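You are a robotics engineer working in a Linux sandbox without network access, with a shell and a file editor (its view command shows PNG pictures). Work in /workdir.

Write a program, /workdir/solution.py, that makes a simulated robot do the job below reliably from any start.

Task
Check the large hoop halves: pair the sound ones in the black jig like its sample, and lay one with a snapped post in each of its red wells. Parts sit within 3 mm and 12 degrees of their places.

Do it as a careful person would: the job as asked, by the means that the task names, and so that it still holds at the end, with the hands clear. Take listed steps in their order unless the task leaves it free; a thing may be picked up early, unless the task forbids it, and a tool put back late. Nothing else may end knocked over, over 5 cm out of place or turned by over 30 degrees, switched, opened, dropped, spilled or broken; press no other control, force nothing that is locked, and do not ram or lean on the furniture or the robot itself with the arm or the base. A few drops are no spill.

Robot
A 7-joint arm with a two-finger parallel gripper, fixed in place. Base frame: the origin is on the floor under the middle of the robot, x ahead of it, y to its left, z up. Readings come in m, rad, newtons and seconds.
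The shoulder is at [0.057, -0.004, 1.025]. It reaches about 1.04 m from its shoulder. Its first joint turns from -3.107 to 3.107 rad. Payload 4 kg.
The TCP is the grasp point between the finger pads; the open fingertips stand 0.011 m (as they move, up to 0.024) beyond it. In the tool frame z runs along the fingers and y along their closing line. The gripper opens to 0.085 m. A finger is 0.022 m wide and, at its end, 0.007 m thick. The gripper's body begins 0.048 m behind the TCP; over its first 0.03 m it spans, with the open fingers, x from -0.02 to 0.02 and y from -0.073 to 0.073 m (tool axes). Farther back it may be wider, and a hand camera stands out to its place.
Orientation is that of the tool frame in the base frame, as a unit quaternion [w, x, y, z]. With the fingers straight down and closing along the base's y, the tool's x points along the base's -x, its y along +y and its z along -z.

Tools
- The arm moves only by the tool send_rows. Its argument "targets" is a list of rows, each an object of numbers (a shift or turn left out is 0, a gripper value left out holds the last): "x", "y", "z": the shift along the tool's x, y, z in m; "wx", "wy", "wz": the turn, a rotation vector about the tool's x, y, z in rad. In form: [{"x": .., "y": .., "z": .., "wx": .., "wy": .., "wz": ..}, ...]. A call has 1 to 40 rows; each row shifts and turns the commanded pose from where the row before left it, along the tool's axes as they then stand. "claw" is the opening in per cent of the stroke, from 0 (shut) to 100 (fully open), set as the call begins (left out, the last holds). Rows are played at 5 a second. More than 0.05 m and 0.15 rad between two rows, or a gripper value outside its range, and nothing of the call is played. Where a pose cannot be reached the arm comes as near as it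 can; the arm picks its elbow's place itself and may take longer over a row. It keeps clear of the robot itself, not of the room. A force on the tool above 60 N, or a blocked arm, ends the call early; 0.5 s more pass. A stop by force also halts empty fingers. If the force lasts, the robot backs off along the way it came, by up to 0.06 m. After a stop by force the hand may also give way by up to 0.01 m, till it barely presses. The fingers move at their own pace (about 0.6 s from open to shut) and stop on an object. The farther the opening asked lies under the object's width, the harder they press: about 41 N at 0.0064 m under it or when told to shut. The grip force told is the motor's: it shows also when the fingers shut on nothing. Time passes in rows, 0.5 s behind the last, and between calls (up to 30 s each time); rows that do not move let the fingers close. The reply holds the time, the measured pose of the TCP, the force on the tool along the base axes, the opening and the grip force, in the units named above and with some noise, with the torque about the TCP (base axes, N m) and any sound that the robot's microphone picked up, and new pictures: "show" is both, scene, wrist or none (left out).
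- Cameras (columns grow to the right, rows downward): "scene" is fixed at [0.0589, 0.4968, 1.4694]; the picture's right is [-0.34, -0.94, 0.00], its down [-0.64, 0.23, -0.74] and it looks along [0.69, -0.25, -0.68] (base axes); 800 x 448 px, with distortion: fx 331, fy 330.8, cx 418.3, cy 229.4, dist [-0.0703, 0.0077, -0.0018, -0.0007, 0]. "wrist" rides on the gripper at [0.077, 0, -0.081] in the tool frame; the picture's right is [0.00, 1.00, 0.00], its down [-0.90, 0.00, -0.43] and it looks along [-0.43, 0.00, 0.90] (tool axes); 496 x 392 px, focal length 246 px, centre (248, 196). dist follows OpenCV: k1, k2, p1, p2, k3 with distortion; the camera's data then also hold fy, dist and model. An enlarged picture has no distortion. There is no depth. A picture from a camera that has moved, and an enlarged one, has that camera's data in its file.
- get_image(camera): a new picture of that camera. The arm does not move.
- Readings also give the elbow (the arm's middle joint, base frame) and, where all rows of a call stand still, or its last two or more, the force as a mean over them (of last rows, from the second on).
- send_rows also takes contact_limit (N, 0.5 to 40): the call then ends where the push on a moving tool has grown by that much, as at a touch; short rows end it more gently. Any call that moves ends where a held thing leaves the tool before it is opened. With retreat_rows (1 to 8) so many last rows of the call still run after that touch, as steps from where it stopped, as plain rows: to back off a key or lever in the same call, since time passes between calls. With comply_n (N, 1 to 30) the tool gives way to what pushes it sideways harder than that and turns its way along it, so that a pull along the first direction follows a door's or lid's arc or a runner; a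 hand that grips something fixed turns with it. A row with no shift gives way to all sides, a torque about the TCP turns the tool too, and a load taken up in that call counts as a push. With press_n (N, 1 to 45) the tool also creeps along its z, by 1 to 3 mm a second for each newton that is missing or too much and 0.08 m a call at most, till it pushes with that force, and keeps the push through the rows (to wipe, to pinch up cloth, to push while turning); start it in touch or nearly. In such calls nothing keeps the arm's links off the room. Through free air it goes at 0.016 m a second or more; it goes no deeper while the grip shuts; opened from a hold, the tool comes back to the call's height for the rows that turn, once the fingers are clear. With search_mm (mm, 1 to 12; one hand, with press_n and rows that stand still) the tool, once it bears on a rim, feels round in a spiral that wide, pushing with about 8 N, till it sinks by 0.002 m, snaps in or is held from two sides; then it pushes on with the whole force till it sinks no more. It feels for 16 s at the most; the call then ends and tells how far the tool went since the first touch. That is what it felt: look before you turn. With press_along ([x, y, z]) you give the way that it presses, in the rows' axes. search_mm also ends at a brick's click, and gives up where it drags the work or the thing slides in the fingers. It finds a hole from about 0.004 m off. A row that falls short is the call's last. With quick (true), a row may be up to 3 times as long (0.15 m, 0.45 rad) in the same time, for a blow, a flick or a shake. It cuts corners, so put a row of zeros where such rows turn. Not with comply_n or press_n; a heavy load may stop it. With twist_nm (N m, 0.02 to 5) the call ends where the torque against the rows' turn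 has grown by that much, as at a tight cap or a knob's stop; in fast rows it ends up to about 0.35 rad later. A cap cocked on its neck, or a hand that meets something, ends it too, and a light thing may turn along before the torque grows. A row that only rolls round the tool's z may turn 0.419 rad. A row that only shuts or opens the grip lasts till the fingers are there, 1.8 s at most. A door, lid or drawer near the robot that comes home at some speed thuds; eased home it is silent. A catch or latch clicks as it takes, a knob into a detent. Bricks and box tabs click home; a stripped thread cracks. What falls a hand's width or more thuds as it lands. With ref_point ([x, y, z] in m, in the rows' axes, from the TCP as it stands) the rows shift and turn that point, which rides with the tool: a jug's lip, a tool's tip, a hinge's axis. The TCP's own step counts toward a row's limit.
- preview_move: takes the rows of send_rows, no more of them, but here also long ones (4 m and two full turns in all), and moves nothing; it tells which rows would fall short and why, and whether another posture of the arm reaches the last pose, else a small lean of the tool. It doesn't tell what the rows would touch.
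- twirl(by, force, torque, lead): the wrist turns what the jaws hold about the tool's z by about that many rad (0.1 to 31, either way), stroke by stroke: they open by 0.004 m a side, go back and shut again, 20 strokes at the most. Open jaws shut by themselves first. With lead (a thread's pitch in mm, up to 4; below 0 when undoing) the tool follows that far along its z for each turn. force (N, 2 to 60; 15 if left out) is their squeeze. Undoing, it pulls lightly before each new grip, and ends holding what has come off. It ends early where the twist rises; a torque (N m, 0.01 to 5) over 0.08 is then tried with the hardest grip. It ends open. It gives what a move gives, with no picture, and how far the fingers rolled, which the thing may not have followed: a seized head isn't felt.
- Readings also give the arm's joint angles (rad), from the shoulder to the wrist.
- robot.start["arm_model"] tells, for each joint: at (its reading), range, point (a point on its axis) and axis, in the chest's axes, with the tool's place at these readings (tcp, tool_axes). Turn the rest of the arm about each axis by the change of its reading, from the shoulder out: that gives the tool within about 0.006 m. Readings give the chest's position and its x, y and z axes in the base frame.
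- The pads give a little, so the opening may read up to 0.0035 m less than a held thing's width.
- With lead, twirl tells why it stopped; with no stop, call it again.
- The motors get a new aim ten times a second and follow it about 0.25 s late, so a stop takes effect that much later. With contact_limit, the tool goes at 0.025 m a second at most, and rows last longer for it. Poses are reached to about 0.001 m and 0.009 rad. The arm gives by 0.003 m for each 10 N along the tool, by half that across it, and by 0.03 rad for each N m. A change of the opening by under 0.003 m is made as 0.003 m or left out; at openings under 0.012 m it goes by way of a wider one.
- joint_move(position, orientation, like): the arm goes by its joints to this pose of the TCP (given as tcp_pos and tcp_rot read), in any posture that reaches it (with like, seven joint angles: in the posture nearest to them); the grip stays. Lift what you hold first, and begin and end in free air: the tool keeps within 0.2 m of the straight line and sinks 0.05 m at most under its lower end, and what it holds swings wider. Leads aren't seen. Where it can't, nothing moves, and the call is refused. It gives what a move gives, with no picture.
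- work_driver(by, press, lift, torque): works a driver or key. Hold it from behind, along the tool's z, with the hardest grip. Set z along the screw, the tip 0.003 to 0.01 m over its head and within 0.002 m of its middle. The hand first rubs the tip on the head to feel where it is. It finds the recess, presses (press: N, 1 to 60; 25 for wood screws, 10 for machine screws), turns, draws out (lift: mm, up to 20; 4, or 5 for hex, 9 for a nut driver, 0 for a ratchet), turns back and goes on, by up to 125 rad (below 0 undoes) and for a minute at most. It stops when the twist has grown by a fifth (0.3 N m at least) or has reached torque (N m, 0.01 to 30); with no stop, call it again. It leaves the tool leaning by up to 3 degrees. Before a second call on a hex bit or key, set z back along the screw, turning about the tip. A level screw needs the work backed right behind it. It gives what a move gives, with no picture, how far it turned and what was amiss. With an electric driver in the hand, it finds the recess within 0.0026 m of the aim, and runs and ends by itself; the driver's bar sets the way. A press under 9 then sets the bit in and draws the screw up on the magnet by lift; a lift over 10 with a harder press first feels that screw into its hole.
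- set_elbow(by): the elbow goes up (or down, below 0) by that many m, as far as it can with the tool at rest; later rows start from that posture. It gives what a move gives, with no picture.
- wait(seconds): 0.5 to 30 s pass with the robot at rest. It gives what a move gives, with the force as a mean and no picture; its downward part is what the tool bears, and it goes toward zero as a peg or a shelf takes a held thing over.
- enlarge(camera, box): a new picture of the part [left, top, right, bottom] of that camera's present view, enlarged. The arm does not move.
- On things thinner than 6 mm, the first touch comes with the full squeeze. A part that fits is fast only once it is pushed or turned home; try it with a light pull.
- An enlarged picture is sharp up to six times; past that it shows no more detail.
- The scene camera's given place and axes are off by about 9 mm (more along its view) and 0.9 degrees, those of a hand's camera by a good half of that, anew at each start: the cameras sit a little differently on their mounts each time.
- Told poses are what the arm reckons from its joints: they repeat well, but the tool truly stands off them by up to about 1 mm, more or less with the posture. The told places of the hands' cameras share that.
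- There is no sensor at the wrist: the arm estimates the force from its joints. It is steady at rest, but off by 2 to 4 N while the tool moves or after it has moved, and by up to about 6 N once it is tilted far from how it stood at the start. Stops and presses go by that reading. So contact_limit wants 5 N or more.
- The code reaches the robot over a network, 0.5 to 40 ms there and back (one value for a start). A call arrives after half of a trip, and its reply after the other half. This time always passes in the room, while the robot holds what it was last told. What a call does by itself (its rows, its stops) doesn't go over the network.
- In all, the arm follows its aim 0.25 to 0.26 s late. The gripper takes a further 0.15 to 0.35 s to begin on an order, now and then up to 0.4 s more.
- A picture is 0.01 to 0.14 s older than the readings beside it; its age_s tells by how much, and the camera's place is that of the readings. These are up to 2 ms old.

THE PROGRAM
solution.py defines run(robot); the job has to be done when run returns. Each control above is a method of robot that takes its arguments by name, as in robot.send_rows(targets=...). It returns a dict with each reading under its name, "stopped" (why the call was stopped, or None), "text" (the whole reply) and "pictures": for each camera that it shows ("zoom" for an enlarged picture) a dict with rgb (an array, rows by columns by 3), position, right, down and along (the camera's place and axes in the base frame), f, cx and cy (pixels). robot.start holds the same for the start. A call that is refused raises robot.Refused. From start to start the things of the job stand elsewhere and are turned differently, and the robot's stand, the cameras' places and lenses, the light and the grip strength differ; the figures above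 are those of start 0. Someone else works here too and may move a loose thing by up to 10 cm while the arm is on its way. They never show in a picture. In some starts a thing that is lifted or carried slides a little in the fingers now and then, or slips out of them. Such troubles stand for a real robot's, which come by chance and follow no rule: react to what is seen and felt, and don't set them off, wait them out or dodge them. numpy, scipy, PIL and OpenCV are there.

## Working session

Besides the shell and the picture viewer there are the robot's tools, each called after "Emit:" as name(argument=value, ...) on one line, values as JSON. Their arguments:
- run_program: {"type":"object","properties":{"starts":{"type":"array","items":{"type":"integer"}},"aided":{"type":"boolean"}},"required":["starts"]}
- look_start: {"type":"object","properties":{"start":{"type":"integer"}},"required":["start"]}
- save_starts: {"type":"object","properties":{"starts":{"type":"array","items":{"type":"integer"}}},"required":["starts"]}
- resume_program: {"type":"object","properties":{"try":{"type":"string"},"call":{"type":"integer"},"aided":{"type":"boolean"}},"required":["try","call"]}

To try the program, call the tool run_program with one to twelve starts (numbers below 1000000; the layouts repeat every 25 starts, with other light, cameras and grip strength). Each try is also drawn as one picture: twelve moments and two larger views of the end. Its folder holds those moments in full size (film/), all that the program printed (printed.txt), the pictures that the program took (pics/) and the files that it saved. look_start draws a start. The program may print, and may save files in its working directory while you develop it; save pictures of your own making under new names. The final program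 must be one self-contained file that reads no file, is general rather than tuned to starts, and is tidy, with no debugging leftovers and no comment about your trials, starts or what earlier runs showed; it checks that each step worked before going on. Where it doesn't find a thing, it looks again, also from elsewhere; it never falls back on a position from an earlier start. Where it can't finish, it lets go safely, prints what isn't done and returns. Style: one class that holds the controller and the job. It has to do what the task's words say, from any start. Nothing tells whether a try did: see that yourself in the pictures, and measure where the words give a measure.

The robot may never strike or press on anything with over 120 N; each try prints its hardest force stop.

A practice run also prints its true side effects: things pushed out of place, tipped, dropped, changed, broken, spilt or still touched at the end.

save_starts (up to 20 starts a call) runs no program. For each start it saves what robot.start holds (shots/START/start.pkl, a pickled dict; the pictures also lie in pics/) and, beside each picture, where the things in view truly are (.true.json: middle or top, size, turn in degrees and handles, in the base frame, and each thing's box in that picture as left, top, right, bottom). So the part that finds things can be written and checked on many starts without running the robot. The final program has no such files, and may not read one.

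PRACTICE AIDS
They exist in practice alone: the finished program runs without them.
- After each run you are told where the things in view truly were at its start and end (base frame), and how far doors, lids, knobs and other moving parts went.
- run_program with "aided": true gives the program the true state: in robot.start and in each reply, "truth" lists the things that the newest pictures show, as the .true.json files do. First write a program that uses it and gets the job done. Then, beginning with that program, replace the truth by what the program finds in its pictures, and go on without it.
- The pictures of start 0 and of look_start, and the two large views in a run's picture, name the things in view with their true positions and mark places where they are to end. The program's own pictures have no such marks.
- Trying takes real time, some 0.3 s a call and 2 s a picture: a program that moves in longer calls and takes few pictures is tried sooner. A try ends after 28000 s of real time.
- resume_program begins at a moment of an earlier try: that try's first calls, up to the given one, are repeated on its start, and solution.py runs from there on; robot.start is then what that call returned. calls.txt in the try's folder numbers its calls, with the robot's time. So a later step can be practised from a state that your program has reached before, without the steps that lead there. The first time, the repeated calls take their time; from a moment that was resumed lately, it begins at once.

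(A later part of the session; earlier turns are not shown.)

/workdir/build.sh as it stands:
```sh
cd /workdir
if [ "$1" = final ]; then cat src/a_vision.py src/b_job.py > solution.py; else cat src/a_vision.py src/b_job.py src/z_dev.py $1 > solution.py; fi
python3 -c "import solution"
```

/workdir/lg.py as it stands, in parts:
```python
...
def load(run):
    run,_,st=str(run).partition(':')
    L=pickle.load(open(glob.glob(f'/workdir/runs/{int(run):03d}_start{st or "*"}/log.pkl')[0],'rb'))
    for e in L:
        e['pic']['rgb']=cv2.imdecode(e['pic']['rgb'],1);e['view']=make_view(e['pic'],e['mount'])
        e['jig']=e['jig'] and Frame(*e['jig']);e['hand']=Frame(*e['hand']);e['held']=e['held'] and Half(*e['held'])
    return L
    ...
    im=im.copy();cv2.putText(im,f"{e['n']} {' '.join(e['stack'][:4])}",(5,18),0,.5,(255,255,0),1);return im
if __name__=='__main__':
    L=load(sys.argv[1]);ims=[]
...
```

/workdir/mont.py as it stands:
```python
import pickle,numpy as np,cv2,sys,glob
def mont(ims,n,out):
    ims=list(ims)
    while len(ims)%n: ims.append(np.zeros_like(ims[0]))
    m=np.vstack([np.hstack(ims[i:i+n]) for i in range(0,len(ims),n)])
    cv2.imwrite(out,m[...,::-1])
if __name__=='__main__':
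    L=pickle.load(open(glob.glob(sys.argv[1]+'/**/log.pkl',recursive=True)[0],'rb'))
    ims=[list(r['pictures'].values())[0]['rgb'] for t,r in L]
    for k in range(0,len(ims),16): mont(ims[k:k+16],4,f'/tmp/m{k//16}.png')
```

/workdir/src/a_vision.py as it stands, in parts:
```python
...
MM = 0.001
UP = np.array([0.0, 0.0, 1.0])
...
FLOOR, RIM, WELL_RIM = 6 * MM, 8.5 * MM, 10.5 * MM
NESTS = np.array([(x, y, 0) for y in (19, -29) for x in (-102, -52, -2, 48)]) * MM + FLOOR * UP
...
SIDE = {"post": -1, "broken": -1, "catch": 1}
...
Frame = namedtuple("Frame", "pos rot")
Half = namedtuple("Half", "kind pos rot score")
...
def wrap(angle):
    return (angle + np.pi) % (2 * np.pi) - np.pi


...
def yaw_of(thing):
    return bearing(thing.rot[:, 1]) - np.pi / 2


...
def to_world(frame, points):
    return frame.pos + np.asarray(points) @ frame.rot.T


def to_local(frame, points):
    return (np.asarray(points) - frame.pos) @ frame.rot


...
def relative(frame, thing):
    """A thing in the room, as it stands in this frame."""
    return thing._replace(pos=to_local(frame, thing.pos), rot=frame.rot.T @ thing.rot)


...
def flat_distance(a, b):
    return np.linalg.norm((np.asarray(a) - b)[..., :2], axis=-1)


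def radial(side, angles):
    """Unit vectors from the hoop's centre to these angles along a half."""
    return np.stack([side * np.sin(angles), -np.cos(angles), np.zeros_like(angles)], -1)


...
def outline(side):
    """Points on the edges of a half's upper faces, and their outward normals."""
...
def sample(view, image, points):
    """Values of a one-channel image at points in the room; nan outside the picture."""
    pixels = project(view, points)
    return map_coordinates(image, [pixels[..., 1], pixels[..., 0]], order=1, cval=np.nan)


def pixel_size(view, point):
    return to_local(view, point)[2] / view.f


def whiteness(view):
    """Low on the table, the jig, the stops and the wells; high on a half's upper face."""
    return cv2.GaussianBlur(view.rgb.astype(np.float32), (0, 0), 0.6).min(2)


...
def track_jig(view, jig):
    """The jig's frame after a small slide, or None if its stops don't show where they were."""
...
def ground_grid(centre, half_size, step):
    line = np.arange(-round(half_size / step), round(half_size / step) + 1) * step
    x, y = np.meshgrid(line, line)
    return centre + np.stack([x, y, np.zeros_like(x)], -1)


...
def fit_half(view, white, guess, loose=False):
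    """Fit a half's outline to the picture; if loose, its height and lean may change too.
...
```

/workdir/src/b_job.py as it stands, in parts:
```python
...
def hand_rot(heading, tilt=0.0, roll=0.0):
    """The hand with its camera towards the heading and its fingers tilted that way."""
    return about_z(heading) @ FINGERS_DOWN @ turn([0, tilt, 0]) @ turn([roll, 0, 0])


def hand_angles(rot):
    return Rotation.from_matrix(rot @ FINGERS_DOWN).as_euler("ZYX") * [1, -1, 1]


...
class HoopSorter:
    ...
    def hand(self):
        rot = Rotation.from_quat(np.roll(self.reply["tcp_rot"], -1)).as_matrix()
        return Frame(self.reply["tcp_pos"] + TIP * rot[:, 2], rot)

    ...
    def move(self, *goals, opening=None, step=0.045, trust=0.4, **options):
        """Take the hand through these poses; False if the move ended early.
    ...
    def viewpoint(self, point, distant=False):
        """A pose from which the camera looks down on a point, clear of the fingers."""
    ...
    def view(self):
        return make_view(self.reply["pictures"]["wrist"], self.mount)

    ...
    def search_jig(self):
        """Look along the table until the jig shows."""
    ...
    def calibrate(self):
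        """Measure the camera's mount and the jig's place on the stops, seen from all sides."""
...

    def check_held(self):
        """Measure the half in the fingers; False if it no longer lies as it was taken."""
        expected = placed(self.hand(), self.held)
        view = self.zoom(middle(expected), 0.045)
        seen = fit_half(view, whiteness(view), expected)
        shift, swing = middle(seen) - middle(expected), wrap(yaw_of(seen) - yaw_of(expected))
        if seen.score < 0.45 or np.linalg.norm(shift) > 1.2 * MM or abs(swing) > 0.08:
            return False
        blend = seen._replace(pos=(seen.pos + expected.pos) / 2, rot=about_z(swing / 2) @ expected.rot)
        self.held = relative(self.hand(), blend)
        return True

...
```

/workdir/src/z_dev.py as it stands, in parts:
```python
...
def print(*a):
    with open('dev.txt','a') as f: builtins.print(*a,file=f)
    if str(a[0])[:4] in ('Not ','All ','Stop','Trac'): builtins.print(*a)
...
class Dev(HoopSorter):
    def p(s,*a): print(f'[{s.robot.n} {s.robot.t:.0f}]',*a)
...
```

View /tmp/m.png

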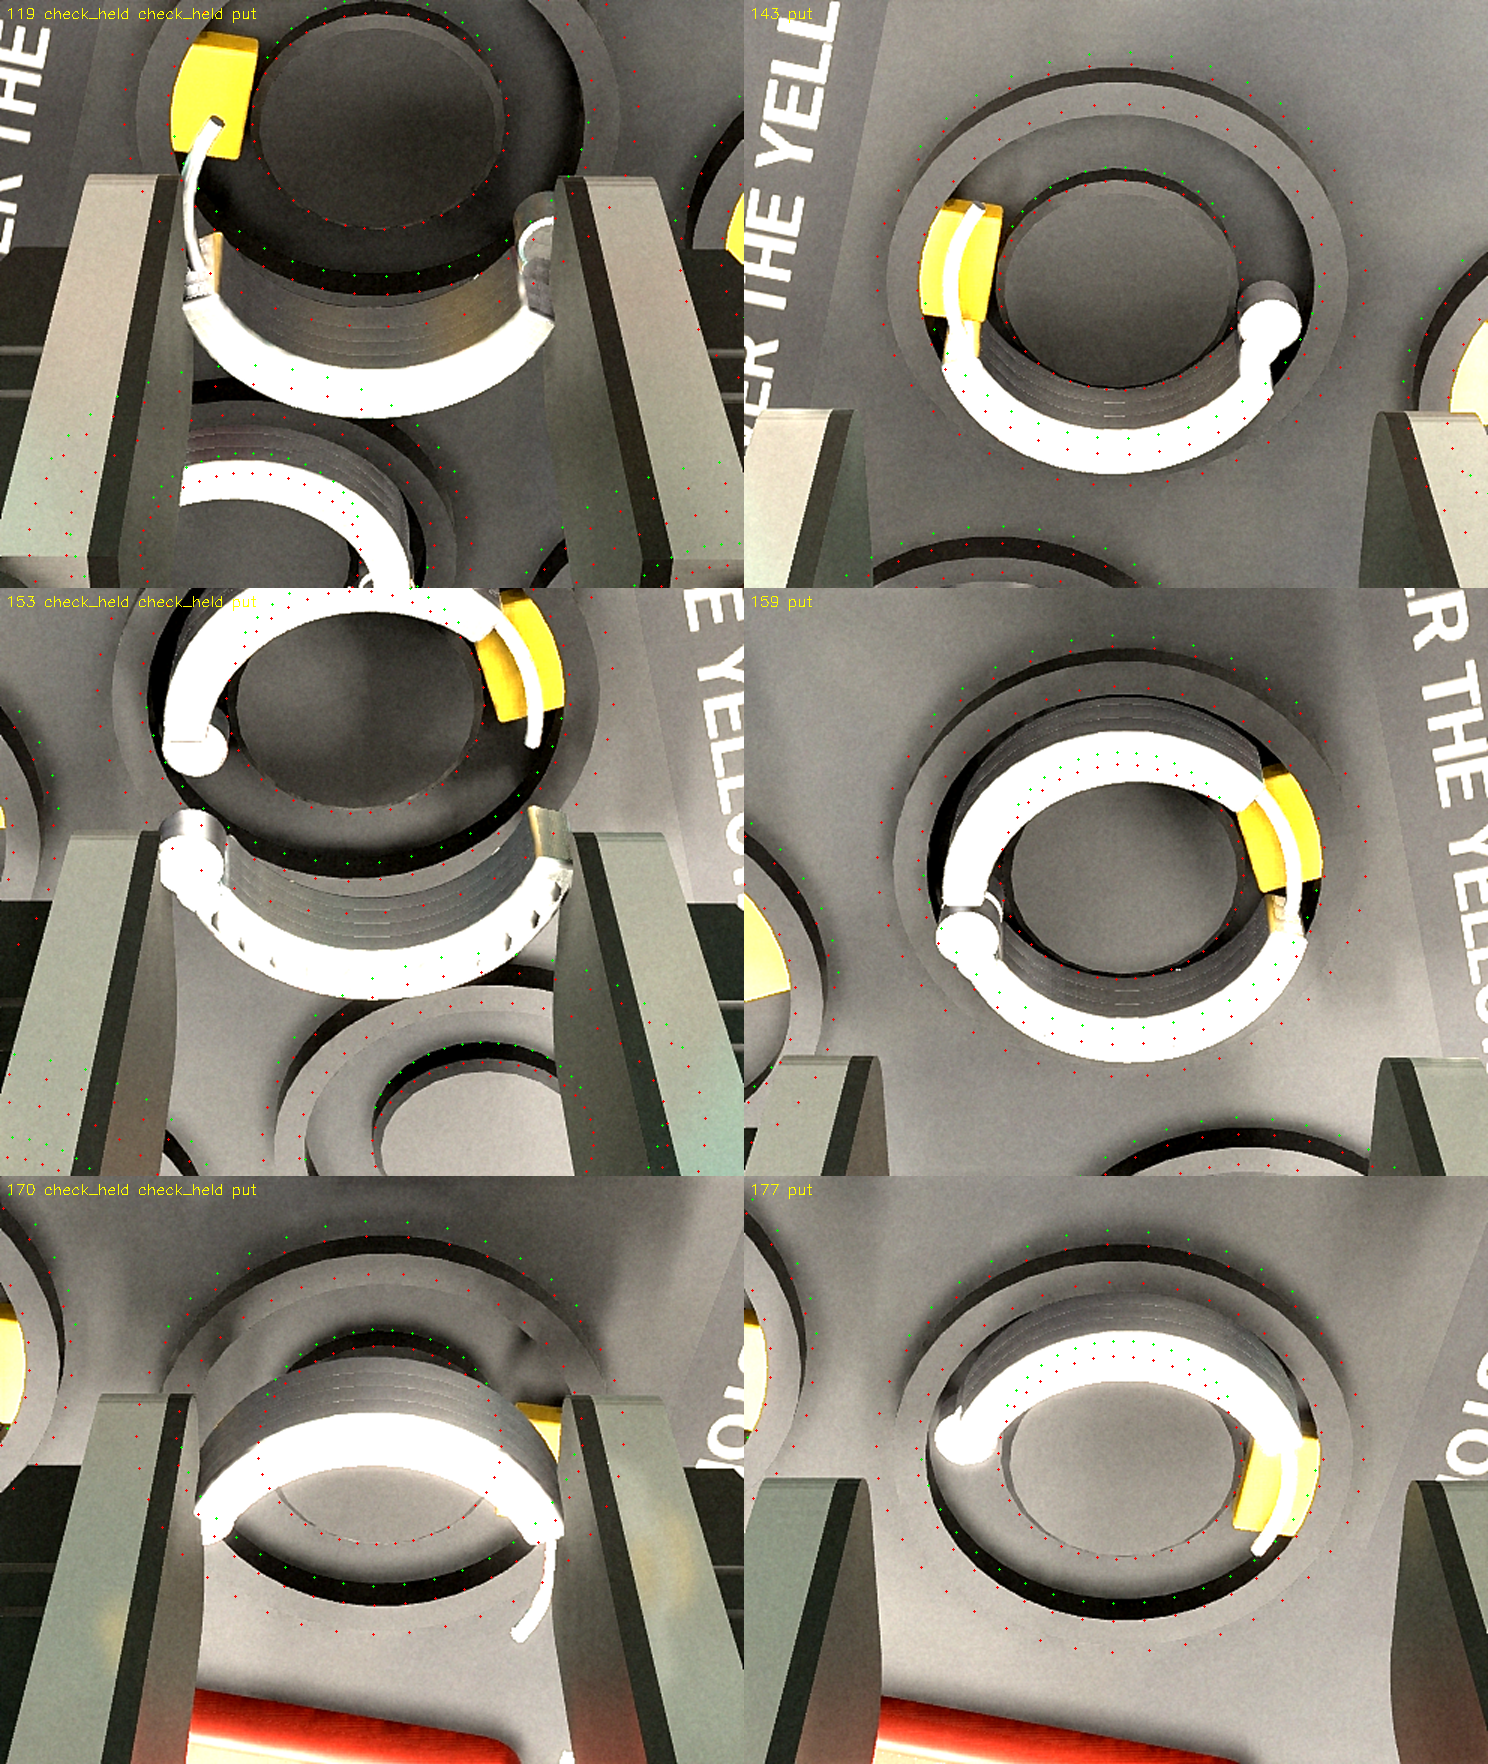

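```bash
cd /workdir && cat > t9.py <<'E'
from lg import *
import time
def grey_of(view):
    g=cv2.GaussianBlur(view.rgb.astype(np.float32).max(2),(0,0),1.0)
    return np.log(np.minimum(g,np.percentile(g,60))+8)
def edges(view,jig,nests,radius,facing):
    out = radial(1, np.linspace(0, 2*np.pi, 48, endpoint=False)) @ jig.rot.T
    foot=(to_world(jig,nests)[:,None]+out*radius*MM).reshape(-1,3); out=np.tile(out,(len(nests),1))*facing
    shows=((view.pos-foot)*out).sum(1) > 0.02
    return (foot+(RIM-FLOOR)*UP,out),(foot[shows],-out[shows])
def resp(view,grey,P,N,shifts):
    d=1.5*pixel_size(view,P[0])
    a,b=(sample(view,grey,shifts[...,None,:]+P+k*d*N) for k in (-1,1))
    return np.nan_to_num(np.tanh((a-b)/0.25))
def nest_score(view, jig, nest, radii=(10.3,17.2,20), reach=2*MM, step=0.1*MM):
    E=[x for r,f in zip(radii,(1,-1,1)) for x in edges(view,jig,nest[None],r,f)]
    P,N=(np.vstack(x) for x in zip(*E))
    shifts=ground_grid(np.zeros(3),reach,step)
    return resp(view,grey_of(view),P,N,shifts).sum(-1),shifts
if __name__=='__main__':
  acc=np.zeros((3,2,21));dr=np.linspace(-1,1,21)
  for st in sys.argv[1:]:
    print('start',st)
    for e in load('10:'+st):
        if e['stack'] and e['stack'][0] in('check_held','put') and e['cam']=='zoom':
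            j=e['jig'];p=to_local(j,e['point']);k=flat_distance(NESTS,p).argmin();v=e['view']
            if flat_distance(NESTS[k],p)>.02: continue
            t=time.time();S,sh=nest_score(v,j,NESTS[k]);i=np.unravel_index(S.argmax(),S.shape)
            S2,_=nest_score(v,j,NESTS[k]+[.006,.007,0])
            print(e['n'],e['stack'][0][:5],k,np.degrees(hand_angles(e['hand'].rot)[0]).round(),(sh[i]@j.rot/MM).round(1)[:2],S.max().round(1),'false',(S2.max()).round(1),round(time.time()-t,2),end='\n' if e['stack'][0]=='put' else '   |  ')
            g=grey_of(v)
            for a,(r,f) in enumerate(zip((10.3,17.2,20),(1,-1,1))):
                for c,x in enumerate(dr):
                    for b,(P,N) in enumerate(edges(v,j,NESTS[k][None],r+x,f)): acc[a,b,c]+=resp(v,g,P,N,sh[i]).sum()
  print(dr);print(acc.round().astype(int))
E
python3 t9.py 4 6 5
```

```text
start 4
45 check 1 -77.0 [0.2 0.3] 44.6 false 5.0 0.14   |  51 put 1 -77.0 [0.1 0.2] 53.2 false 10.7 0.11
89 check 1 76.0 [-0.2  0.4] 29.8 false 4.5 0.11   |  94 put 1 76.0 [ 0.3 -0. ] 34.2 false 6.2 0.11
119 check 2 -76.0 [-0.1  0.2] 47.2 false 4.4 0.11   |  143 put 2 -77.0 [0.2 0.4] 56.7 false 11.1 0.11
153 check 2 76.0 [0.  0.2] 24.7 false 4.4 0.11   |  159 put 2 76.0 [0.  0.5] 36.8 false 6.0 0.11
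170 check 3 103.0 [-0.1  0.4] 41.4 false 11.7 0.11   |  177 put 3 103.0 [-0.1  0.6] 51.4 false 6.0 0.11
187 check 3 77.0 [-0.2  0.4] 32.6 false 5.4 0.11   |  192 put 3 77.0 [0.3 0.3] 31.3 false 6.7 0.11
202 check 4 -76.0 [0.1 0.1] 44.5 false 6.6 0.11   |  207 put 4 -77.0 [0.5 0.3] 54.0 false 10.1 0.11
217 check 4 -104.0 [-0.5  0.2] 24.2 false 11.4 0.11   |  223 put 4 -104.0 [-0.8  0.4] 26.9 false 9.6 0.12
233 check 5 103.0 [0.1 0.1] 41.3 false 10.1 0.12   |  240 put 5 103.0 [-0.3  0.5] 44.1 false 8.6 0.11
274 check 5 76.0 [-0.2  0.5] 20.6 false 7.7 0.11   |  280 put 5 75.0 [-0.1  0. ] 25.4 false 6.9 0.11
290 check 6 103.0 [-0.3 -0.2] 46.0 false 9.7 0.11   |  295 put 6 103.0 [-0.6  0.2] 52.4 false 6.7 0.11
305 check 6 -103.0 [ 0.3 -0. ] 28.1 false 11.8 0.11   |  311 put 6 -104.0 [-0.8  0.1] 30.1 false 8.7 0.11
334 check 7 103.0 [-0.2 -0.3] 47.3 false 10.3 0.12   |  343 put 7 103.0 [-0.1  0.5] 48.5 false 7.2 0.12
367 check 7 77.0 [0.  0.2] 30.8 false 9.1 0.11   |  374 put 7 77.0 [-0.3  0.5] 26.6 false 5.6 0.11
start 6
38 check 1 -76.0 [0.8 0.6] 38.2 false 4.8 0.11   |  43 put 1 -77.0 [0.5 0.4] 50.0 false 9.1 0.11
79 check 1 -105.0 [ 0.6 -0.3] 28.5 false 7.8 0.11   |  87 put 1 -105.0 [-0.1  0.5] 22.9 false 12.8 0.12
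110 check 2 104.0 [0.2 0.2] 36.8 false 11.9 0.12   |  115 put 2 104.0 [0.3 0.6] 45.6 false 7.8 0.11
125 check 2 77.0 [0.2 0.3] 26.1 false 7.5 0.11   |  132 put 2 77.0 [-0.2  0.1] 22.1 false 6.7 0.11
142 check 3 104.0 [ 0.1 -0. ] 42.6 false 9.2 0.11   |  148 put 3 104.0 [0.9 0.3] 51.5 false 5.9 0.11
158 check 3 -103.0 [0. 0.] 27.2 false 5.7 0.12   |  164 put 3 -103.0 [ 0.1 -0. ] 26.7 false 10.1 0.11
174 check 4 104.0 [-0.1  0.7] 36.3 false 10.1 0.12   |  180 put 4 104.0 [-0.2  1.3] 42.3 false 7.0 0.12
190 check 4 77.0 [0.1 0.8] 18.1 false 9.2 0.11   |  196 put 4 77.0 [-0.6  0.7] 25.9 false 10.0 0.11
206 check 5 -77.0 [0.2 0.2] 38.5 false 7.5 0.11   |  212 put 5 -77.0 [0.4 0.3] 50.2 false 11.2 0.11
222 check 5 -105.0 [-0.3  0.4] 26.3 false 6.4 0.12   |  231 put 5 -105.0 [-0.3 -0.2] 17.0 false 6.8 0.12
241 check 6 103.0 [-0.1  0. ] 40.0 false 11.3 0.12   |  246 put 6 103.0 [-0.2  0.8] 47.1 false 8.0 0.11
256 check 6 -103.0 [-0.6  0.1] 33.3 false 6.9 0.11   |  261 put 6 -102.0 [-0.6  0.1] 24.0 false 7.6 0.12
284 check 7 -76.0 [ 0.2 -0.5] 48.4 false 6.4 0.11   |  309 put 7 -77.0 [ 0.4 -0.3] 48.1 false 12.3 0.11
332 check 7 -104.0 [-0.4 -0.3] 26.1 false 7.4 0.12   |  338 put 7 -104.0 [-0.4 -0.3] 17.7 false 7.2 0.12
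start 5
42 check 1 103.0 [-0.5 -0.2] 45.1 false 10.8 0.12   |  50 put 1 103.0 [-0.6  0.6] 53.9 false 6.4 0.11
73 check 1 -104.0 [0.9 0.3] 26.5 false 7.5 0.11   |  80 put 1 -105.0 [-0.1 -0.1] 25.1 false 6.4 0.11
90 check 2 103.0 [ 0.2 -0.5] 39.8 false 10.8 0.12   |  96 put 2 103.0 [-0.4  0.2] 47.2 false 5.3 0.11
106 check 2 -104.0 [1.1 1.3] 37.7 false 10.1 0.11   |  117 put 2 -103.0 [0.3 0.9] 23.8 false 11.5 0.12
140 check 3 103.0 [-0.7 -0.4] 40.5 false 9.9 0.11   |  148 put 3 103.0 [-0.2  0.6] 53.5 false 5.7 0.11
159 check 3 75.0 [-0.6  0.6] 25.4 false 6.0 0.11   |  164 put 3 76.0 [-0.2  0.6] 34.4 false 7.0 0.11
174 check 4 103.0 [ 0.1 -0.6] 34.3 false 7.3 0.11   |  183 put 4 103.0 [-0.2  0.4] 48.0 false 6.3 0.11
193 check 4 -104.0 [0.6 0.2] 43.6 false 8.9 0.11   |  201 put 4 -105.0 [-0.4 -0.2] 34.0 false 8.5 0.11
211 check 5 -77.0 [ 0.3 -0.3] 44.3 false 5.0 0.1   |  216 put 5 -77.0 [0.6 0.1] 51.3 false 7.6 0.11
263 check 5 76.0 [-0.5  0.4] 29.5 false 4.3 0.1   |  271 put 5 76.0 [-0.   0.2] 31.7 false 6.4 0.11
281 check 6 103.0 [ 0.1 -0.1] 26.0 false 9.3 0.11   |  291 put 6 103.0 [-0.4  0.4] 52.6 false 6.3 0.11
314 check 6 76.0 [-0.4  0.3] 23.1 false 5.9 0.1   |  319 put 6 76.0 [-0.1  0.3] 26.4 false 6.7 0.11
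342 check 7 102.0 [0.1 0.7] 41.3 false 8.8 0.11   |  349 put 7 103.0 [-0.3  0.8] 50.6 false 5.6 0.11
376 check 7 -103.0 [0.2 0.6] 36.8 false 8.5 0.11   |  385 put 7 -104.0 [-0.4  0.6] 29.1 false 13.4 0.11
[-1.  -0.9 -0.8 -0.7 -0.6 -0.5 -0.4 -0.3 -0.2 -0.1  0.   0.1  0.2  0.3  0.4  0.5  0.6  0.7  0.8  0.9  1. ]
[[[ 345  419  469  480  454  407  377  383  441  498  464  273   34 -218 -413 -508 -536 -514 -477 -447 -410]
  [-254 -231 -207 -177 -132  -56   45  145  214  247  245  201  151  121  119  135  152  163  167  164  152]]

 [[-325 -260 -175  -82   56  256  474  696  904 1066 1117 1018  850  684  515  346  199  118   99   93   90]
  [ 300  316  334  353  379  417  459  493  511  493  434  322  197   69  -58 -151 -205 -234 -251 -259 -260]]

 [[  83  195  312  410  476  506  520  540  547  519  441  292  105  -70 -202 -281 -326 -365 -402 -432 -441]
  [-209 -128  -39   52  141  220  276  314  350  379  386  366  327  276  223  181  157  147  143  141  137]]]
```

```bash
cd /workdir && cat > t10.py <<'E'
from lg import *
R=[]
for st in '0234578':
    L=load('10:'+st);j0=None;r=[]
    for e in L:
        if e['stack'] and e['stack'][0]=='locate_jig':
            j0=j0 or e['jig'];t=track_jig(e['view'],j0);r.append([e['pic'].get('age_s'),*((t.pos-j0.pos)[:2]/MM)])
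    r=np.array(r,float);r[:,1:]-=np.median(r[:,1:],0);R.append(r)
R=np.vstack(R);print(L[-1]['pic'].keys(),L[-1]['pic'].get('age_s'))
for a,b in ((0,.04),(.04,.06),(.06,.08),(.08,.1),(.1,.12),(.12,.2)):
    m=(R[:,0]>=a)&(R[:,0]<b);print(a,m.sum(),np.sqrt((R[m,1:]**2).sum(1).mean()))
print(R[np.hypot(R[:,1],R[:,2])>.45])
E
python3 t10.py
```

```text
dict_keys(['position', 'right', 'down', 'along', 'f', 'cx', 'cy', 'age_s', 'rgb']) 0.026
0 42 0.20711016730831316
0.04 30 0.22354051366145986
0.06 0 nan
0.08 10 0.2618965439931225
0.1 30 0.278464853520993
0.12 13 0.4248112053063836
[[ 0.117  0.489 -0.185]
 [ 0.101  0.852 -0.223]
 [ 0.043  0.296  0.45 ]
 [ 0.116 -0.378 -0.427]
 [ 0.107 -0.47  -0.001]
 [ 0.09   0.538 -0.4  ]
 [ 0.139 -0.896  0.747]
 [ 0.134 -0.094 -0.549]
 [ 0.049 -0.438 -0.157]
 [ 0.032  0.334  0.341]]/workdir/t10.py:11: RuntimeWarning: Mean of empty slice.
  m=(R[:,0]>=a)&(R[:,0]<b);print(a,m.sum(),np.sqrt((R[m,1:]**2).sum(1).mean()))
numpy/_core/_methods.py:144: RuntimeWarning: invalid value encountered in scalar divide
  ret = ret.dtype.type(ret / rcount)
```

```bash
cd /workdir && cat > src/x1.py <<'E'

class Dev(Dev):
    def work(s):
        s.search_jig(); s.calibrate()
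        rng=np.random.default_rng(0)
        for k in range(10):
            s.move(Frame(to_world(s.jig,[rng.uniform(-.2,.2),rng.uniform(-.15,0),.06]),hand_rot(rng.uniform(-1.8,1.8))),opening=.038)
            goal=s.viewpoint(to_world(s.jig,[0,-.02,0])) if k%2 else Frame(to_world(s.jig,[-.02,-.02,.06]),hand_rot(rng.choice([-1.5,1.5])))
            s.move(goal,show='wrist')
            for i in range(5):
                t=track_jig(s.view(),s.jig);h=s.hand()
                s.p(k,i,s.reply['pictures']['wrist']['age_s'],((t.pos-s.jig.pos)/MM).round(2)[:2],((h.pos-goal.pos)/MM).round(1),(Rotation.from_matrix(h.rot@goal.rot.T).as_rotvec()*1000).round(1))
                s.robot.wait(seconds=.5); s.reply=s.robot.get_image(camera='wrist')
E
sh build.sh src/x1.py
```

```text
(no output)
```

Emit:
run_program(starts=[4], aided=true)

```text
start 4: the program ran to its end; ended at 41 s after 16 calls; force stops 0; side effects: none; picture: runs/011_start4/film.png
truly, at the start (base frame, m): black pairing jig middle [0.675, -0.05, 0.767], turned -90.0 degrees; post half middle [0.562, 0.041, 0.764], turned -14.0 degrees; beaded catch half middle [0.559, -0.109, 0.764], turned 105.0 degrees; post half middle [0.672, 0.169, 0.764], turned 51.0 degrees; broken hoop half middle [0.521, 0.004, 0.764], turned -6.0 degrees; beaded catch half middle [0.607, 0.16, 0.764], turned -87.0 degrees; post half middle [0.534, 0.333, 0.764], turned 124.0 degrees; beaded catch half middle [0.507, 0.168, 0.764], turned -113.0 degrees; post half middle [0.524, 0.245, 0.764], turned 85.0 degrees; beaded catch half middle [0.502, 0.06, 0.764], turned -30.0 degrees; post half middle [0.676, -0.303, 0.764], turned 80.0 degrees; beaded catch half middle [0.546, -0.169, 0.764], turned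 -149.0 degrees; post half middle [0.742, -0.242, 0.764], turned 162.0 degrees; beaded catch half middle [0.805, -0.255, 0.764], turned 131.0 degrees; broken hoop half middle [0.551, -0.375, 0.764], turned -77.0 degrees; post half middle [0.679, -0.232, 0.764], turned 158.0 degrees
truly, at the end (base frame, m): black pairing jig middle [0.675, -0.05, 0.767], turned -90.0 degrees; post half middle [0.562, 0.041, 0.764], turned -14.0 degrees; beaded catch half middle [0.559, -0.109, 0.764], turned 105.0 degrees; post half middle [0.672, 0.169, 0.764], turned 51.0 degrees; broken hoop half middle [0.521, 0.004, 0.764], turned -6.0 degrees; beaded catch half middle [0.607, 0.16, 0.764], turned -87.0 degrees; post half middle [0.534, 0.333, 0.764], turned 124.0 degrees; beaded catch half middle [0.507, 0.168, 0.764], turned -113.0 degrees; post half middle [0.524, 0.245, 0.764], turned 85.0 degrees; beaded catch half middle [0.502, 0.06, 0.764], turned -30.0 degrees; post half middle [0.676, -0.303, 0.764], turned 80.0 degrees; beaded catch half middle [0.546, -0.169, 0.764], turned -149.0 degrees; post half middle [0.742, -0.242, 0.764], turned 162.0 degrees; beaded catch half middle [0.805, -0.255, 0.764], turned 131.0 degrees; broken hoop half middle [0.551, -0.375, 0.764], turned -77.0 degrees; post half middle [0.679, -0.232, 0.764], turned 158.0 degrees
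Traceback (most recent call last):
  File "solution.py", line 1003, in run
    try: job.run()
         ~~~~~~~^^
  File "solution.py", line 912, in run
    self.work()
    ~~~~~~~~~^^
  File "solution.py", line 1016, in work
    t=track_jig(s.view(),s.jig);h=s.hand()
                                  ~~~~~~^^
  File "solution.py", line 512, in hand
    rot = Rotation.from_quat(np.roll(self.reply["tcp_rot"], -1)).as_matrix()
                                     ~~~~~~~~~~^^^^^^^^^^^
KeyError: 'tcp_rot'
```

```bash
cd /workdir && cat runs/011_start4/dev.txt
```

```text
[12 37] calib True [-0.002  -0.0037  0.0087  0.0009 -0.0037 -0.0053] [ 0.6747 -0.0502  0.7597] -89.77
[14 40] 0 0 0.117 [0.4  0.11] [-0.1  0.1  0.3] [ 1.2  7.1 -2.9]
Traceback (most recent call last):
  File "solution.py", line 1003, in run
    try: job.run()
         ~~~~~~~^^
  File "solution.py", line 912, in run
    self.work()
    ~~~~~~~~~^^
  File "solution.py", line 1016, in work
    t=track_jig(s.view(),s.jig);h=s.hand()
                                  ~~~~~~^^
  File "solution.py", line 512, in hand
    rot = Rotation.from_quat(np.roll(self.reply["tcp_rot"], -1)).as_matrix()
                                     ~~~~~~~~~~^^^^^^^^^^^
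KeyError: 'tcp_rot'
```

```bash
cd /workdir && sed -i "s/s.robot.wait(seconds=.5); s.reply=s.robot.get_image(camera='wrist')/s.reply=s.robot.wait(seconds=.5); s.reply['pictures']=s.robot.get_image(camera='wrist')['pictures']/" src/x1.py && sh build.sh src/x1.py
```

```text
(no output)
```

Emit:
run_program(starts=[4], aided=true)

```text
start 4: the program ran to its end; ended at 142 s after 132 calls; force stops 0; side effects: none; picture: runs/012_start4/film.png
truly, at the start (base frame, m): black pairing jig middle [0.675, -0.05, 0.767], turned -90.0 degrees; post half middle [0.562, 0.041, 0.764], turned -14.0 degrees; beaded catch half middle [0.559, -0.109, 0.764], turned 105.0 degrees; post half middle [0.672, 0.169, 0.764], turned 51.0 degrees; broken hoop half middle [0.521, 0.004, 0.764], turned -6.0 degrees; beaded catch half middle [0.607, 0.16, 0.764], turned -87.0 degrees; post half middle [0.534, 0.333, 0.764], turned 124.0 degrees; beaded catch half middle [0.507, 0.168, 0.764], turned -113.0 degrees; post half middle [0.524, 0.245, 0.764], turned 85.0 degrees; beaded catch half middle [0.502, 0.06, 0.764], turned -30.0 degrees; post half middle [0.676, -0.303, 0.764], turned 80.0 degrees; beaded catch half middle [0.546, -0.169, 0.764], turned -149.0 degrees; post half middle [0.742, -0.242, 0.764], turned 162.0 degrees; beaded catch half middle [0.805, -0.255, 0.764], turned 131.0 degrees; broken hoop half middle [0.551, -0.375, 0.764], turned -77.0 degrees; post half middle [0.679, -0.232, 0.764], turned 158.0 degrees
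truly, at the end (base frame, m): black pairing jig middle [0.675, -0.05, 0.767], turned -90.0 degrees; post half middle [0.562, 0.041, 0.764], turned -14.0 degrees; beaded catch half middle [0.559, -0.109, 0.764], turned 105.0 degrees; post half middle [0.672, 0.169, 0.764], turned 51.0 degrees; broken hoop half middle [0.521, 0.004, 0.764], turned -6.0 degrees; beaded catch half middle [0.607, 0.16, 0.764], turned -87.0 degrees; post half middle [0.534, 0.333, 0.764], turned 124.0 degrees; beaded catch half middle [0.507, 0.168, 0.764], turned -113.0 degrees; post half middle [0.524, 0.245, 0.764], turned 85.0 degrees; beaded catch half middle [0.502, 0.06, 0.764], turned -30.0 degrees; post half middle [0.676, -0.303, 0.764], turned 80.0 degrees; beaded catch half middle [0.546, -0.169, 0.764], turned -149.0 degrees; post half middle [0.742, -0.242, 0.764], turned 162.0 degrees; beaded catch half middle [0.805, -0.255, 0.764], turned 131.0 degrees; broken hoop half middle [0.551, -0.375, 0.764], turned -77.0 degrees; post half middle [0.679, -0.232, 0.764], turned 158.0 degrees
Not done, still to be placed: post, catch, post, catch, post, catch, post, catch, post, catch, post, catch, post, catch, broken, broken
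```

```bash
cd /workdir && cat runs/012_start4/dev.txt; python3 lg.py 12:4 1-12
```

```text
[12 37] calib True [-0.0014 -0.0035  0.009   0.0016 -0.0061 -0.0018] [ 0.6746 -0.0501  0.7594] -90.0
[14 40] 0 0 0.11 [0.1  0.08] [0.3 0.  0. ] [ 1.3  4.3 -2.9]
[16 41] 0 1 0.118 [-0.11  0.08] [-0.1 -0.4  0.3] [ 1.3  4.3 -4.3]
[18 42] 0 2 0.093 [-0.1   0.08] [-0.1 -0.4  0.2] [ 1.3  4.3 -4.3]
[20 43] 0 3 0.101 [-0.12  0.06] [-0.1 -0.4  0.2] [ 1.3  4.3 -4.3]
[22 44] 0 4 0.109 [-0.12  0.06] [-0.1 -0.4  0.2] [ 1.3  4.3 -4.3]
[26 50] 1 0 0.11 [-0.26 -0.1 ] [-1.  -0.3  0.1] [ 4.  -0.2 -0.9]
[28 51] 1 1 0.118 [-0.19  0.11] [-0.1  0.2  0.1] [ 4.  -0.2  1.1]
[30 52] 1 2 0.093 [-0.18  0.15] [-0.1  0.2  0.2] [ 4.  -0.2  1.1]
[32 53] 1 3 0.101 [-0.18  0.14] [-0.1  0.2  0.2] [ 4.  -0.2  1.1]
[34 54] 1 4 0.109 [-0.16  0.14] [-0.1  0.2  0.2] [ 4.  -0.2  1.1]
[38 64] 2 0 0.09 [ 0.05 -0.08] [ 0.1  0.2 -0.3] [2.8 0.1 1.4]
[40 65] 2 1 0.098 [ 0.   -0.02] [ 0.2 -0.1  0.1] [ 1.5 -1.4  1.4]
[42 66] 2 2 0.106 [-0.07  0.02] [0.2 0.  0. ] [ 1.5 -1.4  1.4]
[44 67] 2 3 0.114 [-0.08 -0.07] [ 0.2 -0.1  0. ] [ 1.5 -1.4  1.4]
[46 68] 2 4 0.089 [0.02 0.  ] [0.2 0.  0. ] [ 1.5 -1.4  1.4]
[50 76] 3 0 0.09 [-0.32  0.  ] [ 0.2  0.5 -0.1] [ 4.1  1.8 -2.9]
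[52 77] 3 1 0.108 [-0.1  -0.03] [ 0.2  0.4 -0.1] [ 4.1  1.8 -0.9]
[54 78] 3 2 0.093 [-0.11 -0.02] [ 0.2  0.4 -0.2] [ 4.1  1.8 -0.9]
[56 80] 3 3 0.111 [-0.11 -0.02] [ 0.2  0.4 -0.2] [ 4.1  1.8 -0.9]
[58 81] 3 4 0.119 [-0.13 -0.03] [ 0.2  0.4 -0.1] [ 4.1  1.8 -0.9]
[62 86] 4 0 0.088 [0.05 0.53] [-0.2 -0.6  0.4] [ 0.1 -2.8  1.4]
[64 87] 4 1 0.096 [-0.01  0.37] [-0.1 -0.2  0.6] [ 0.1 -2.8  1.4]
[66 88] 4 2 0.104 [0.02 0.36] [-0.1 -0.2  0.5] [ 0.1 -2.8  1.4]
[68 89] 4 3 0.112 [0.01 0.36] [-0.1 -0.2  0.5] [ 0.1 -2.8  1.4]
[70 90] 4 4 0.097 [0.   0.33] [-0.1 -0.2  0.5] [ 0.1 -2.8  1.4]
[74 95] 5 0 0.101 [-0.07 -0.05] [ 0.9 -0.5  0.7] [0.  0.  1.1]
[76 96] 5 1 0.099 [-0.27 -0.09] [ 0.5 -0.6  0.3] [0.  0.  1.1]
[78 97] 5 2 0.107 [-0.28 -0.02] [ 0.5 -0.6  0.3] [0.  0.  1.1]
[80 98] 5 3 0.092 [-0.28  0.  ] [ 0.5 -0.6  0.3] [0.  0.  1.1]
[82 99] 5 4 0.1 [-0.25 -0.01] [ 0.5 -0.6  0.3] [0.  0.  1.1]
[86 104] 6 0 0.089 [ 0.1  -0.25] [-0.3  0.  -0.6] [4.4 4.1 1.5]
[88 105] 6 1 0.097 [ 0.04 -0.17] [ 0.  -0.1 -0.4] [ 2.9  2.7 -1.4]
[90 106] 6 2 0.115 [ 0.04 -0.13] [ 0.  -0.1 -0.5] [ 2.9  2.7 -1.4]
[92 107] 6 3 0.09 [ 0.04 -0.14] [ 0.  -0.1 -0.5] [ 2.9  2.7 -1.4]
[94 108] 6 4 0.108 [ 0.03 -0.14] [ 0.  -0.1 -0.5] [ 2.9  2.7 -1.4]
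[98 114] 7 0 0.118 [-0.18  0.02] [-0.1 -0.2 -0.1] [-0.1 -2.   1.1]
[100 116] 7 1 0.103 [-0.14 -0.03] [-0.3 -0.4 -0.4] [-0.1 -2.  -0.9]
[102 117] 7 2 0.088 [-0.18 -0.05] [-0.2 -0.4 -0.3] [-0.1 -2.  -0.9]
[104 118] 7 3 0.106 [-0.16 -0.06] [-0.2 -0.4 -0.3] [-0.1 -2.  -0.9]
[106 119] 7 4 0.114 [-0.17 -0.07] [-0.2 -0.4 -0.3] [-0.1 -2.  -0.9]
[110 124] 8 0 0.093 [ 0.01 -0.37] [0.4 0.  0.3] [-4.3 -1.3  1.5]
[112 125] 8 1 0.101 [ 0.08 -0.25] [0.4 0.  0.3] [-4.3 -1.3 -1.4]
[114 126] 8 2 0.119 [ 0.08 -0.2 ] [0.4 0.  0.3] [-4.3 -1.3 -1.4]
[116 127] 8 3 0.094 [ 0.07 -0.23] [0.4 0.  0.3] [-4.3 -1.3 -1.4]
[118 128] 8 4 0.102 [ 0.08 -0.21] [0.4 0.  0.3] [-4.3 -1.3 -1.4]
[122 137] 9 0 0.113 [-0.13 -0.28] [0.3 0.1 0. ] [ 0.3  8.  -0.9]
[124 138] 9 1 0.088 [-0.04 -0.04] [ 0.4 -0.1  0.4] [ 0.2  6.  -2.9]
[126 139] 9 2 0.096 [-0.04 -0.04] [ 0.3 -0.1  0.2] [ 0.2  6.  -2.9]
[128 140] 9 3 0.104 [-0.05 -0.03] [ 0.3 -0.1  0.3] [ 0.2  6.  -2.9]
[130 141] 9 4 0.112 [-0.05 -0.04] [ 0.3 -0.1  0.3] [ 0.2  6.  -2.9]
Not done, still to be placed: post, catch, post, catch, post, catch, post, catch, post, catch, post, catch, post, catch, broken, broken
```

View /tmp/m.png

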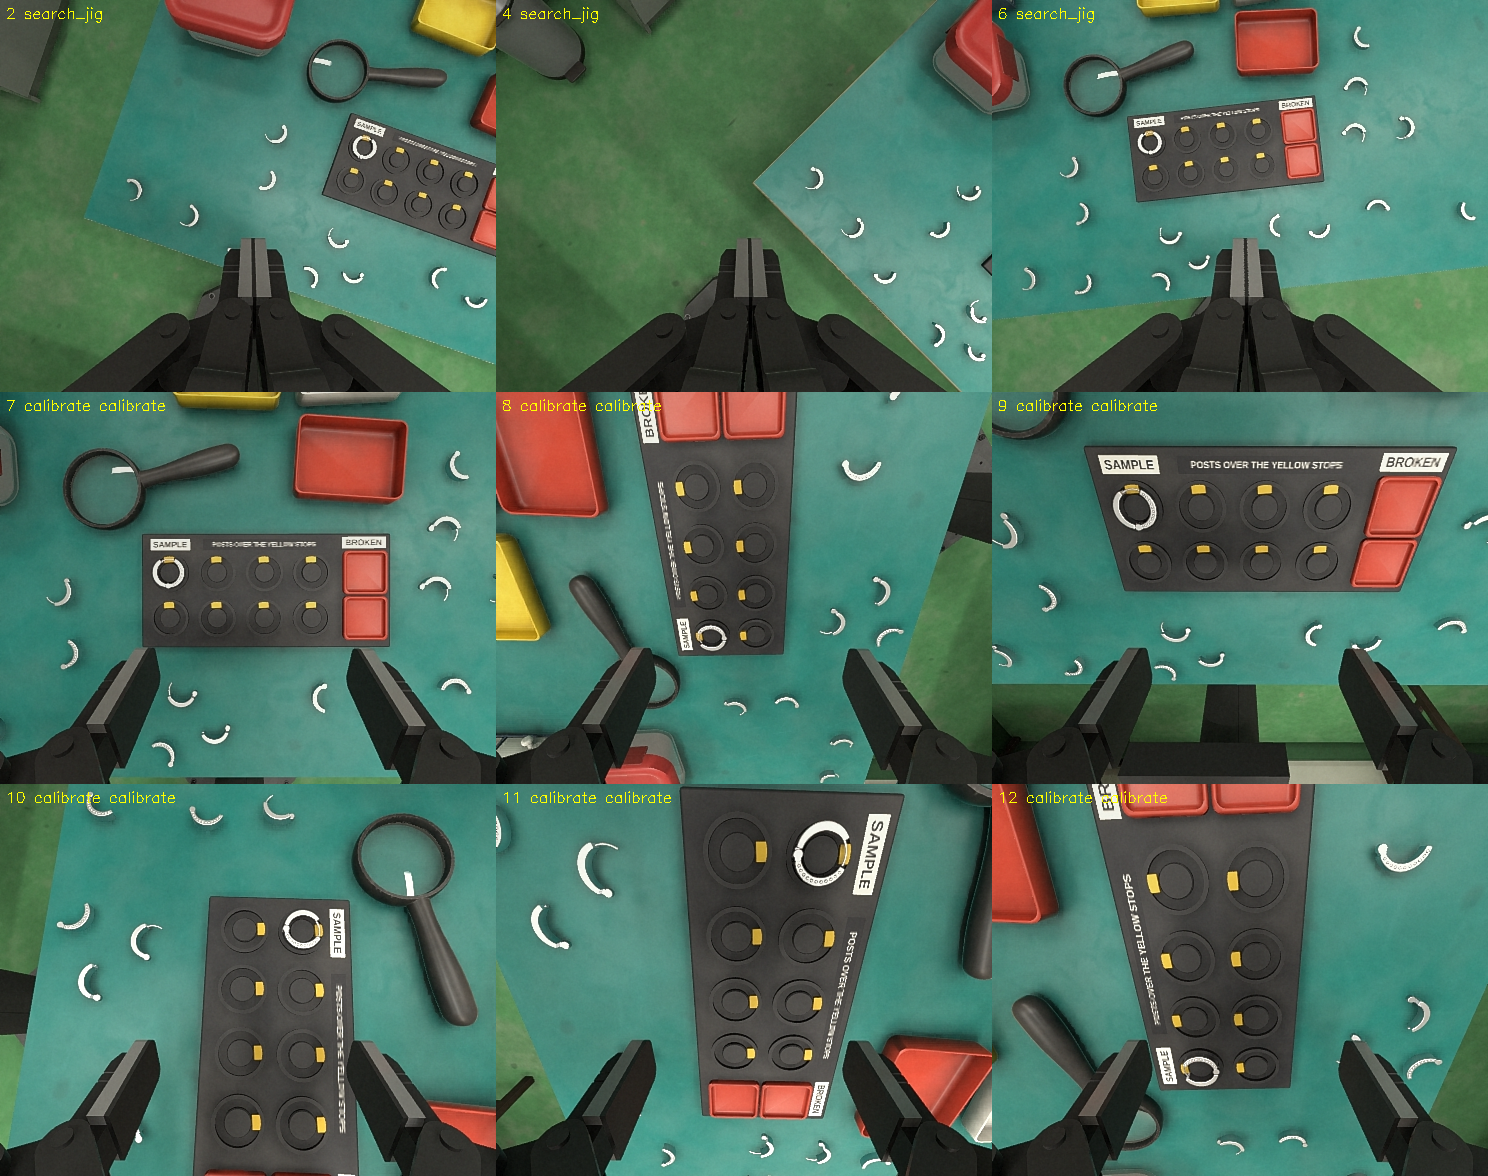

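```bash
cd /workdir && cat > t11.py <<'E'
from t9 import *
R={'post':[],'catch':[]}
for st in '02345678':
    cnt={}
    for e in load('10:'+st):
        if e['stack'] and e['stack'][0]=='put' and e['cam']=='zoom':
            j=e['jig'];p=to_local(j,e['point']);k=flat_distance(NESTS,p).argmin();v=e['view']
            if flat_distance(NESTS[k],p)>.02: continue
            kind='catch' if k in cnt else 'post';cnt[k]=1
            S,sh=nest_score(v,j,NESTS[k],(10.25,17.15,19.9));i=np.unravel_index(S.argmax(),S.shape)
            nest=Frame(to_world(j,NESTS[k])+sh[i],j.rot)
            h=relative(nest,fit_half(v,whiteness(v),Half(kind,nest.pos,nest.rot,0)))
            r=flat_distance(to_world(h,outline(SIDE[kind])[0]),0)/MM
            hd=np.cos(hand_angles(e['hand'].rot)[0]-yaw_of(j))
            R[kind].append([np.sign(hd),*(h.pos[:2]/MM),np.degrees(wrap(yaw_of(h))),r.min(),r.max(),h.score,S.max()])
for k,r in R.items():
    r=np.array(r)
    for s in (-1,1):
        x=r[r[:,0]==s];print(k,s,len(x));print(np.array([x.min(0),x.mean(0),x.max(0),x.std(0)]).round(2))
for side in (-1,1):
    P=outline(side)[0]
    print(side)
    for y in np.arange(-.6,1.1,.2):
        print(round(y,1),np.array([min((r:=flat_distance(P+[x*MM,y*MM,0],0)/MM).min()-10.25,17.15-r.max()) for x in np.arange(-1.2,1.3,.3)]).round(2))
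E
python3 t11.py
```

```text
post -1 30
[[-1.   -0.51 -0.78 -2.13 10.78 16.01  0.84 43.97]
 [-1.    0.13  0.18 -1.21 11.2  16.49  0.86 52.37]
 [-1.    0.88  0.69 -0.52 12.02 17.36  0.87 60.58]
 [ 0.    0.37  0.37  0.43  0.3   0.32  0.01  4.4 ]]
post 1 26
[[ 1.   -1.04  0.02 -3.   10.78 16.15  0.84 50.48]
 [ 1.   -0.23  0.42 -1.48 11.05 16.49  0.88 57.59]
 [ 1.    0.21  0.69 -0.33 11.49 17.22  0.91 62.82]
 [ 0.    0.3   0.19  0.61  0.19  0.24  0.02  3.48]]
catch -1 27
[[-1.   -0.37 -1.   -4.83 11.03 16.35  0.91 21.26]
 [-1.    0.08 -0.21 -0.14 11.52 16.83  0.98 36.73]
 [-1.    0.61  0.38  1.06 11.95 17.57  1.   48.29]
 [ 0.    0.25  0.38  1.09  0.23  0.33  0.02  6.58]]
catch 1 29
[[ 1.   -0.63 -0.66 -1.68 10.54 16.07  0.88 15.27]
 [ 1.   -0.02  0.11  0.06 11.28 16.55  0.92 32.69]
 [ 1.    0.81  0.9   1.4  11.92 17.22  0.95 54.07]
 [ 0.    0.36  0.34  0.79  0.29  0.28  0.03  7.82]]
-1
-0.6 [-0.36 -0.08 -0.03 -0.02 -0.01 -0.01 -0.02 -0.04 -0.07]
-0.4 [-0.3  -0.01  0.17  0.18  0.19  0.19  0.18  0.16  0.13]
-0.2 [-0.25  0.04  0.33  0.38  0.39  0.39  0.38  0.36  0.33]
0.0 [-0.23  0.07  0.37  0.58  0.59  0.59  0.58  0.56  0.37]
0.2 [-0.22  0.08  0.38  0.68  0.79  0.79  0.78  0.64  0.35]
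0.4 [-0.23  0.07  0.37  0.67  0.8   0.79  0.79  0.59  0.3 ]
0.6 [-0.25  0.04  0.34  0.61  0.6   0.59  0.59  0.53  0.24]
0.8 [-0.29 -0.01  0.28  0.41  0.4   0.39  0.39  0.41  0.18]
1.0 [-0.35 -0.07  0.2   0.21  0.2   0.19  0.19  0.21  0.1 ]
1
-0.6 [-0.07 -0.04 -0.02 -0.01 -0.01 -0.02 -0.03 -0.06 -0.35]
-0.4 [ 0.13  0.16  0.18  0.19  0.19  0.18  0.17 -0.   -0.29]
-0.2 [ 0.33  0.36  0.38  0.39  0.39  0.38  0.34  0.04 -0.25]
0.0 [ 0.36  0.56  0.58  0.59  0.59  0.58  0.36  0.06 -0.24]
0.2 [ 0.35  0.64  0.78  0.79  0.79  0.67  0.37  0.07 -0.23]
0.4 [ 0.31  0.6   0.79  0.79  0.8   0.64  0.35  0.05 -0.25]
0.6 [ 0.26  0.54  0.59  0.59  0.6   0.59  0.3   0.01 -0.28]
0.8 [ 0.19  0.41  0.39  0.39  0.4   0.41  0.23 -0.04 -0.33]
1.0 [ 0.11  0.21  0.19  0.19  0.2   0.21  0.15 -0.12 -0.4 ]
```

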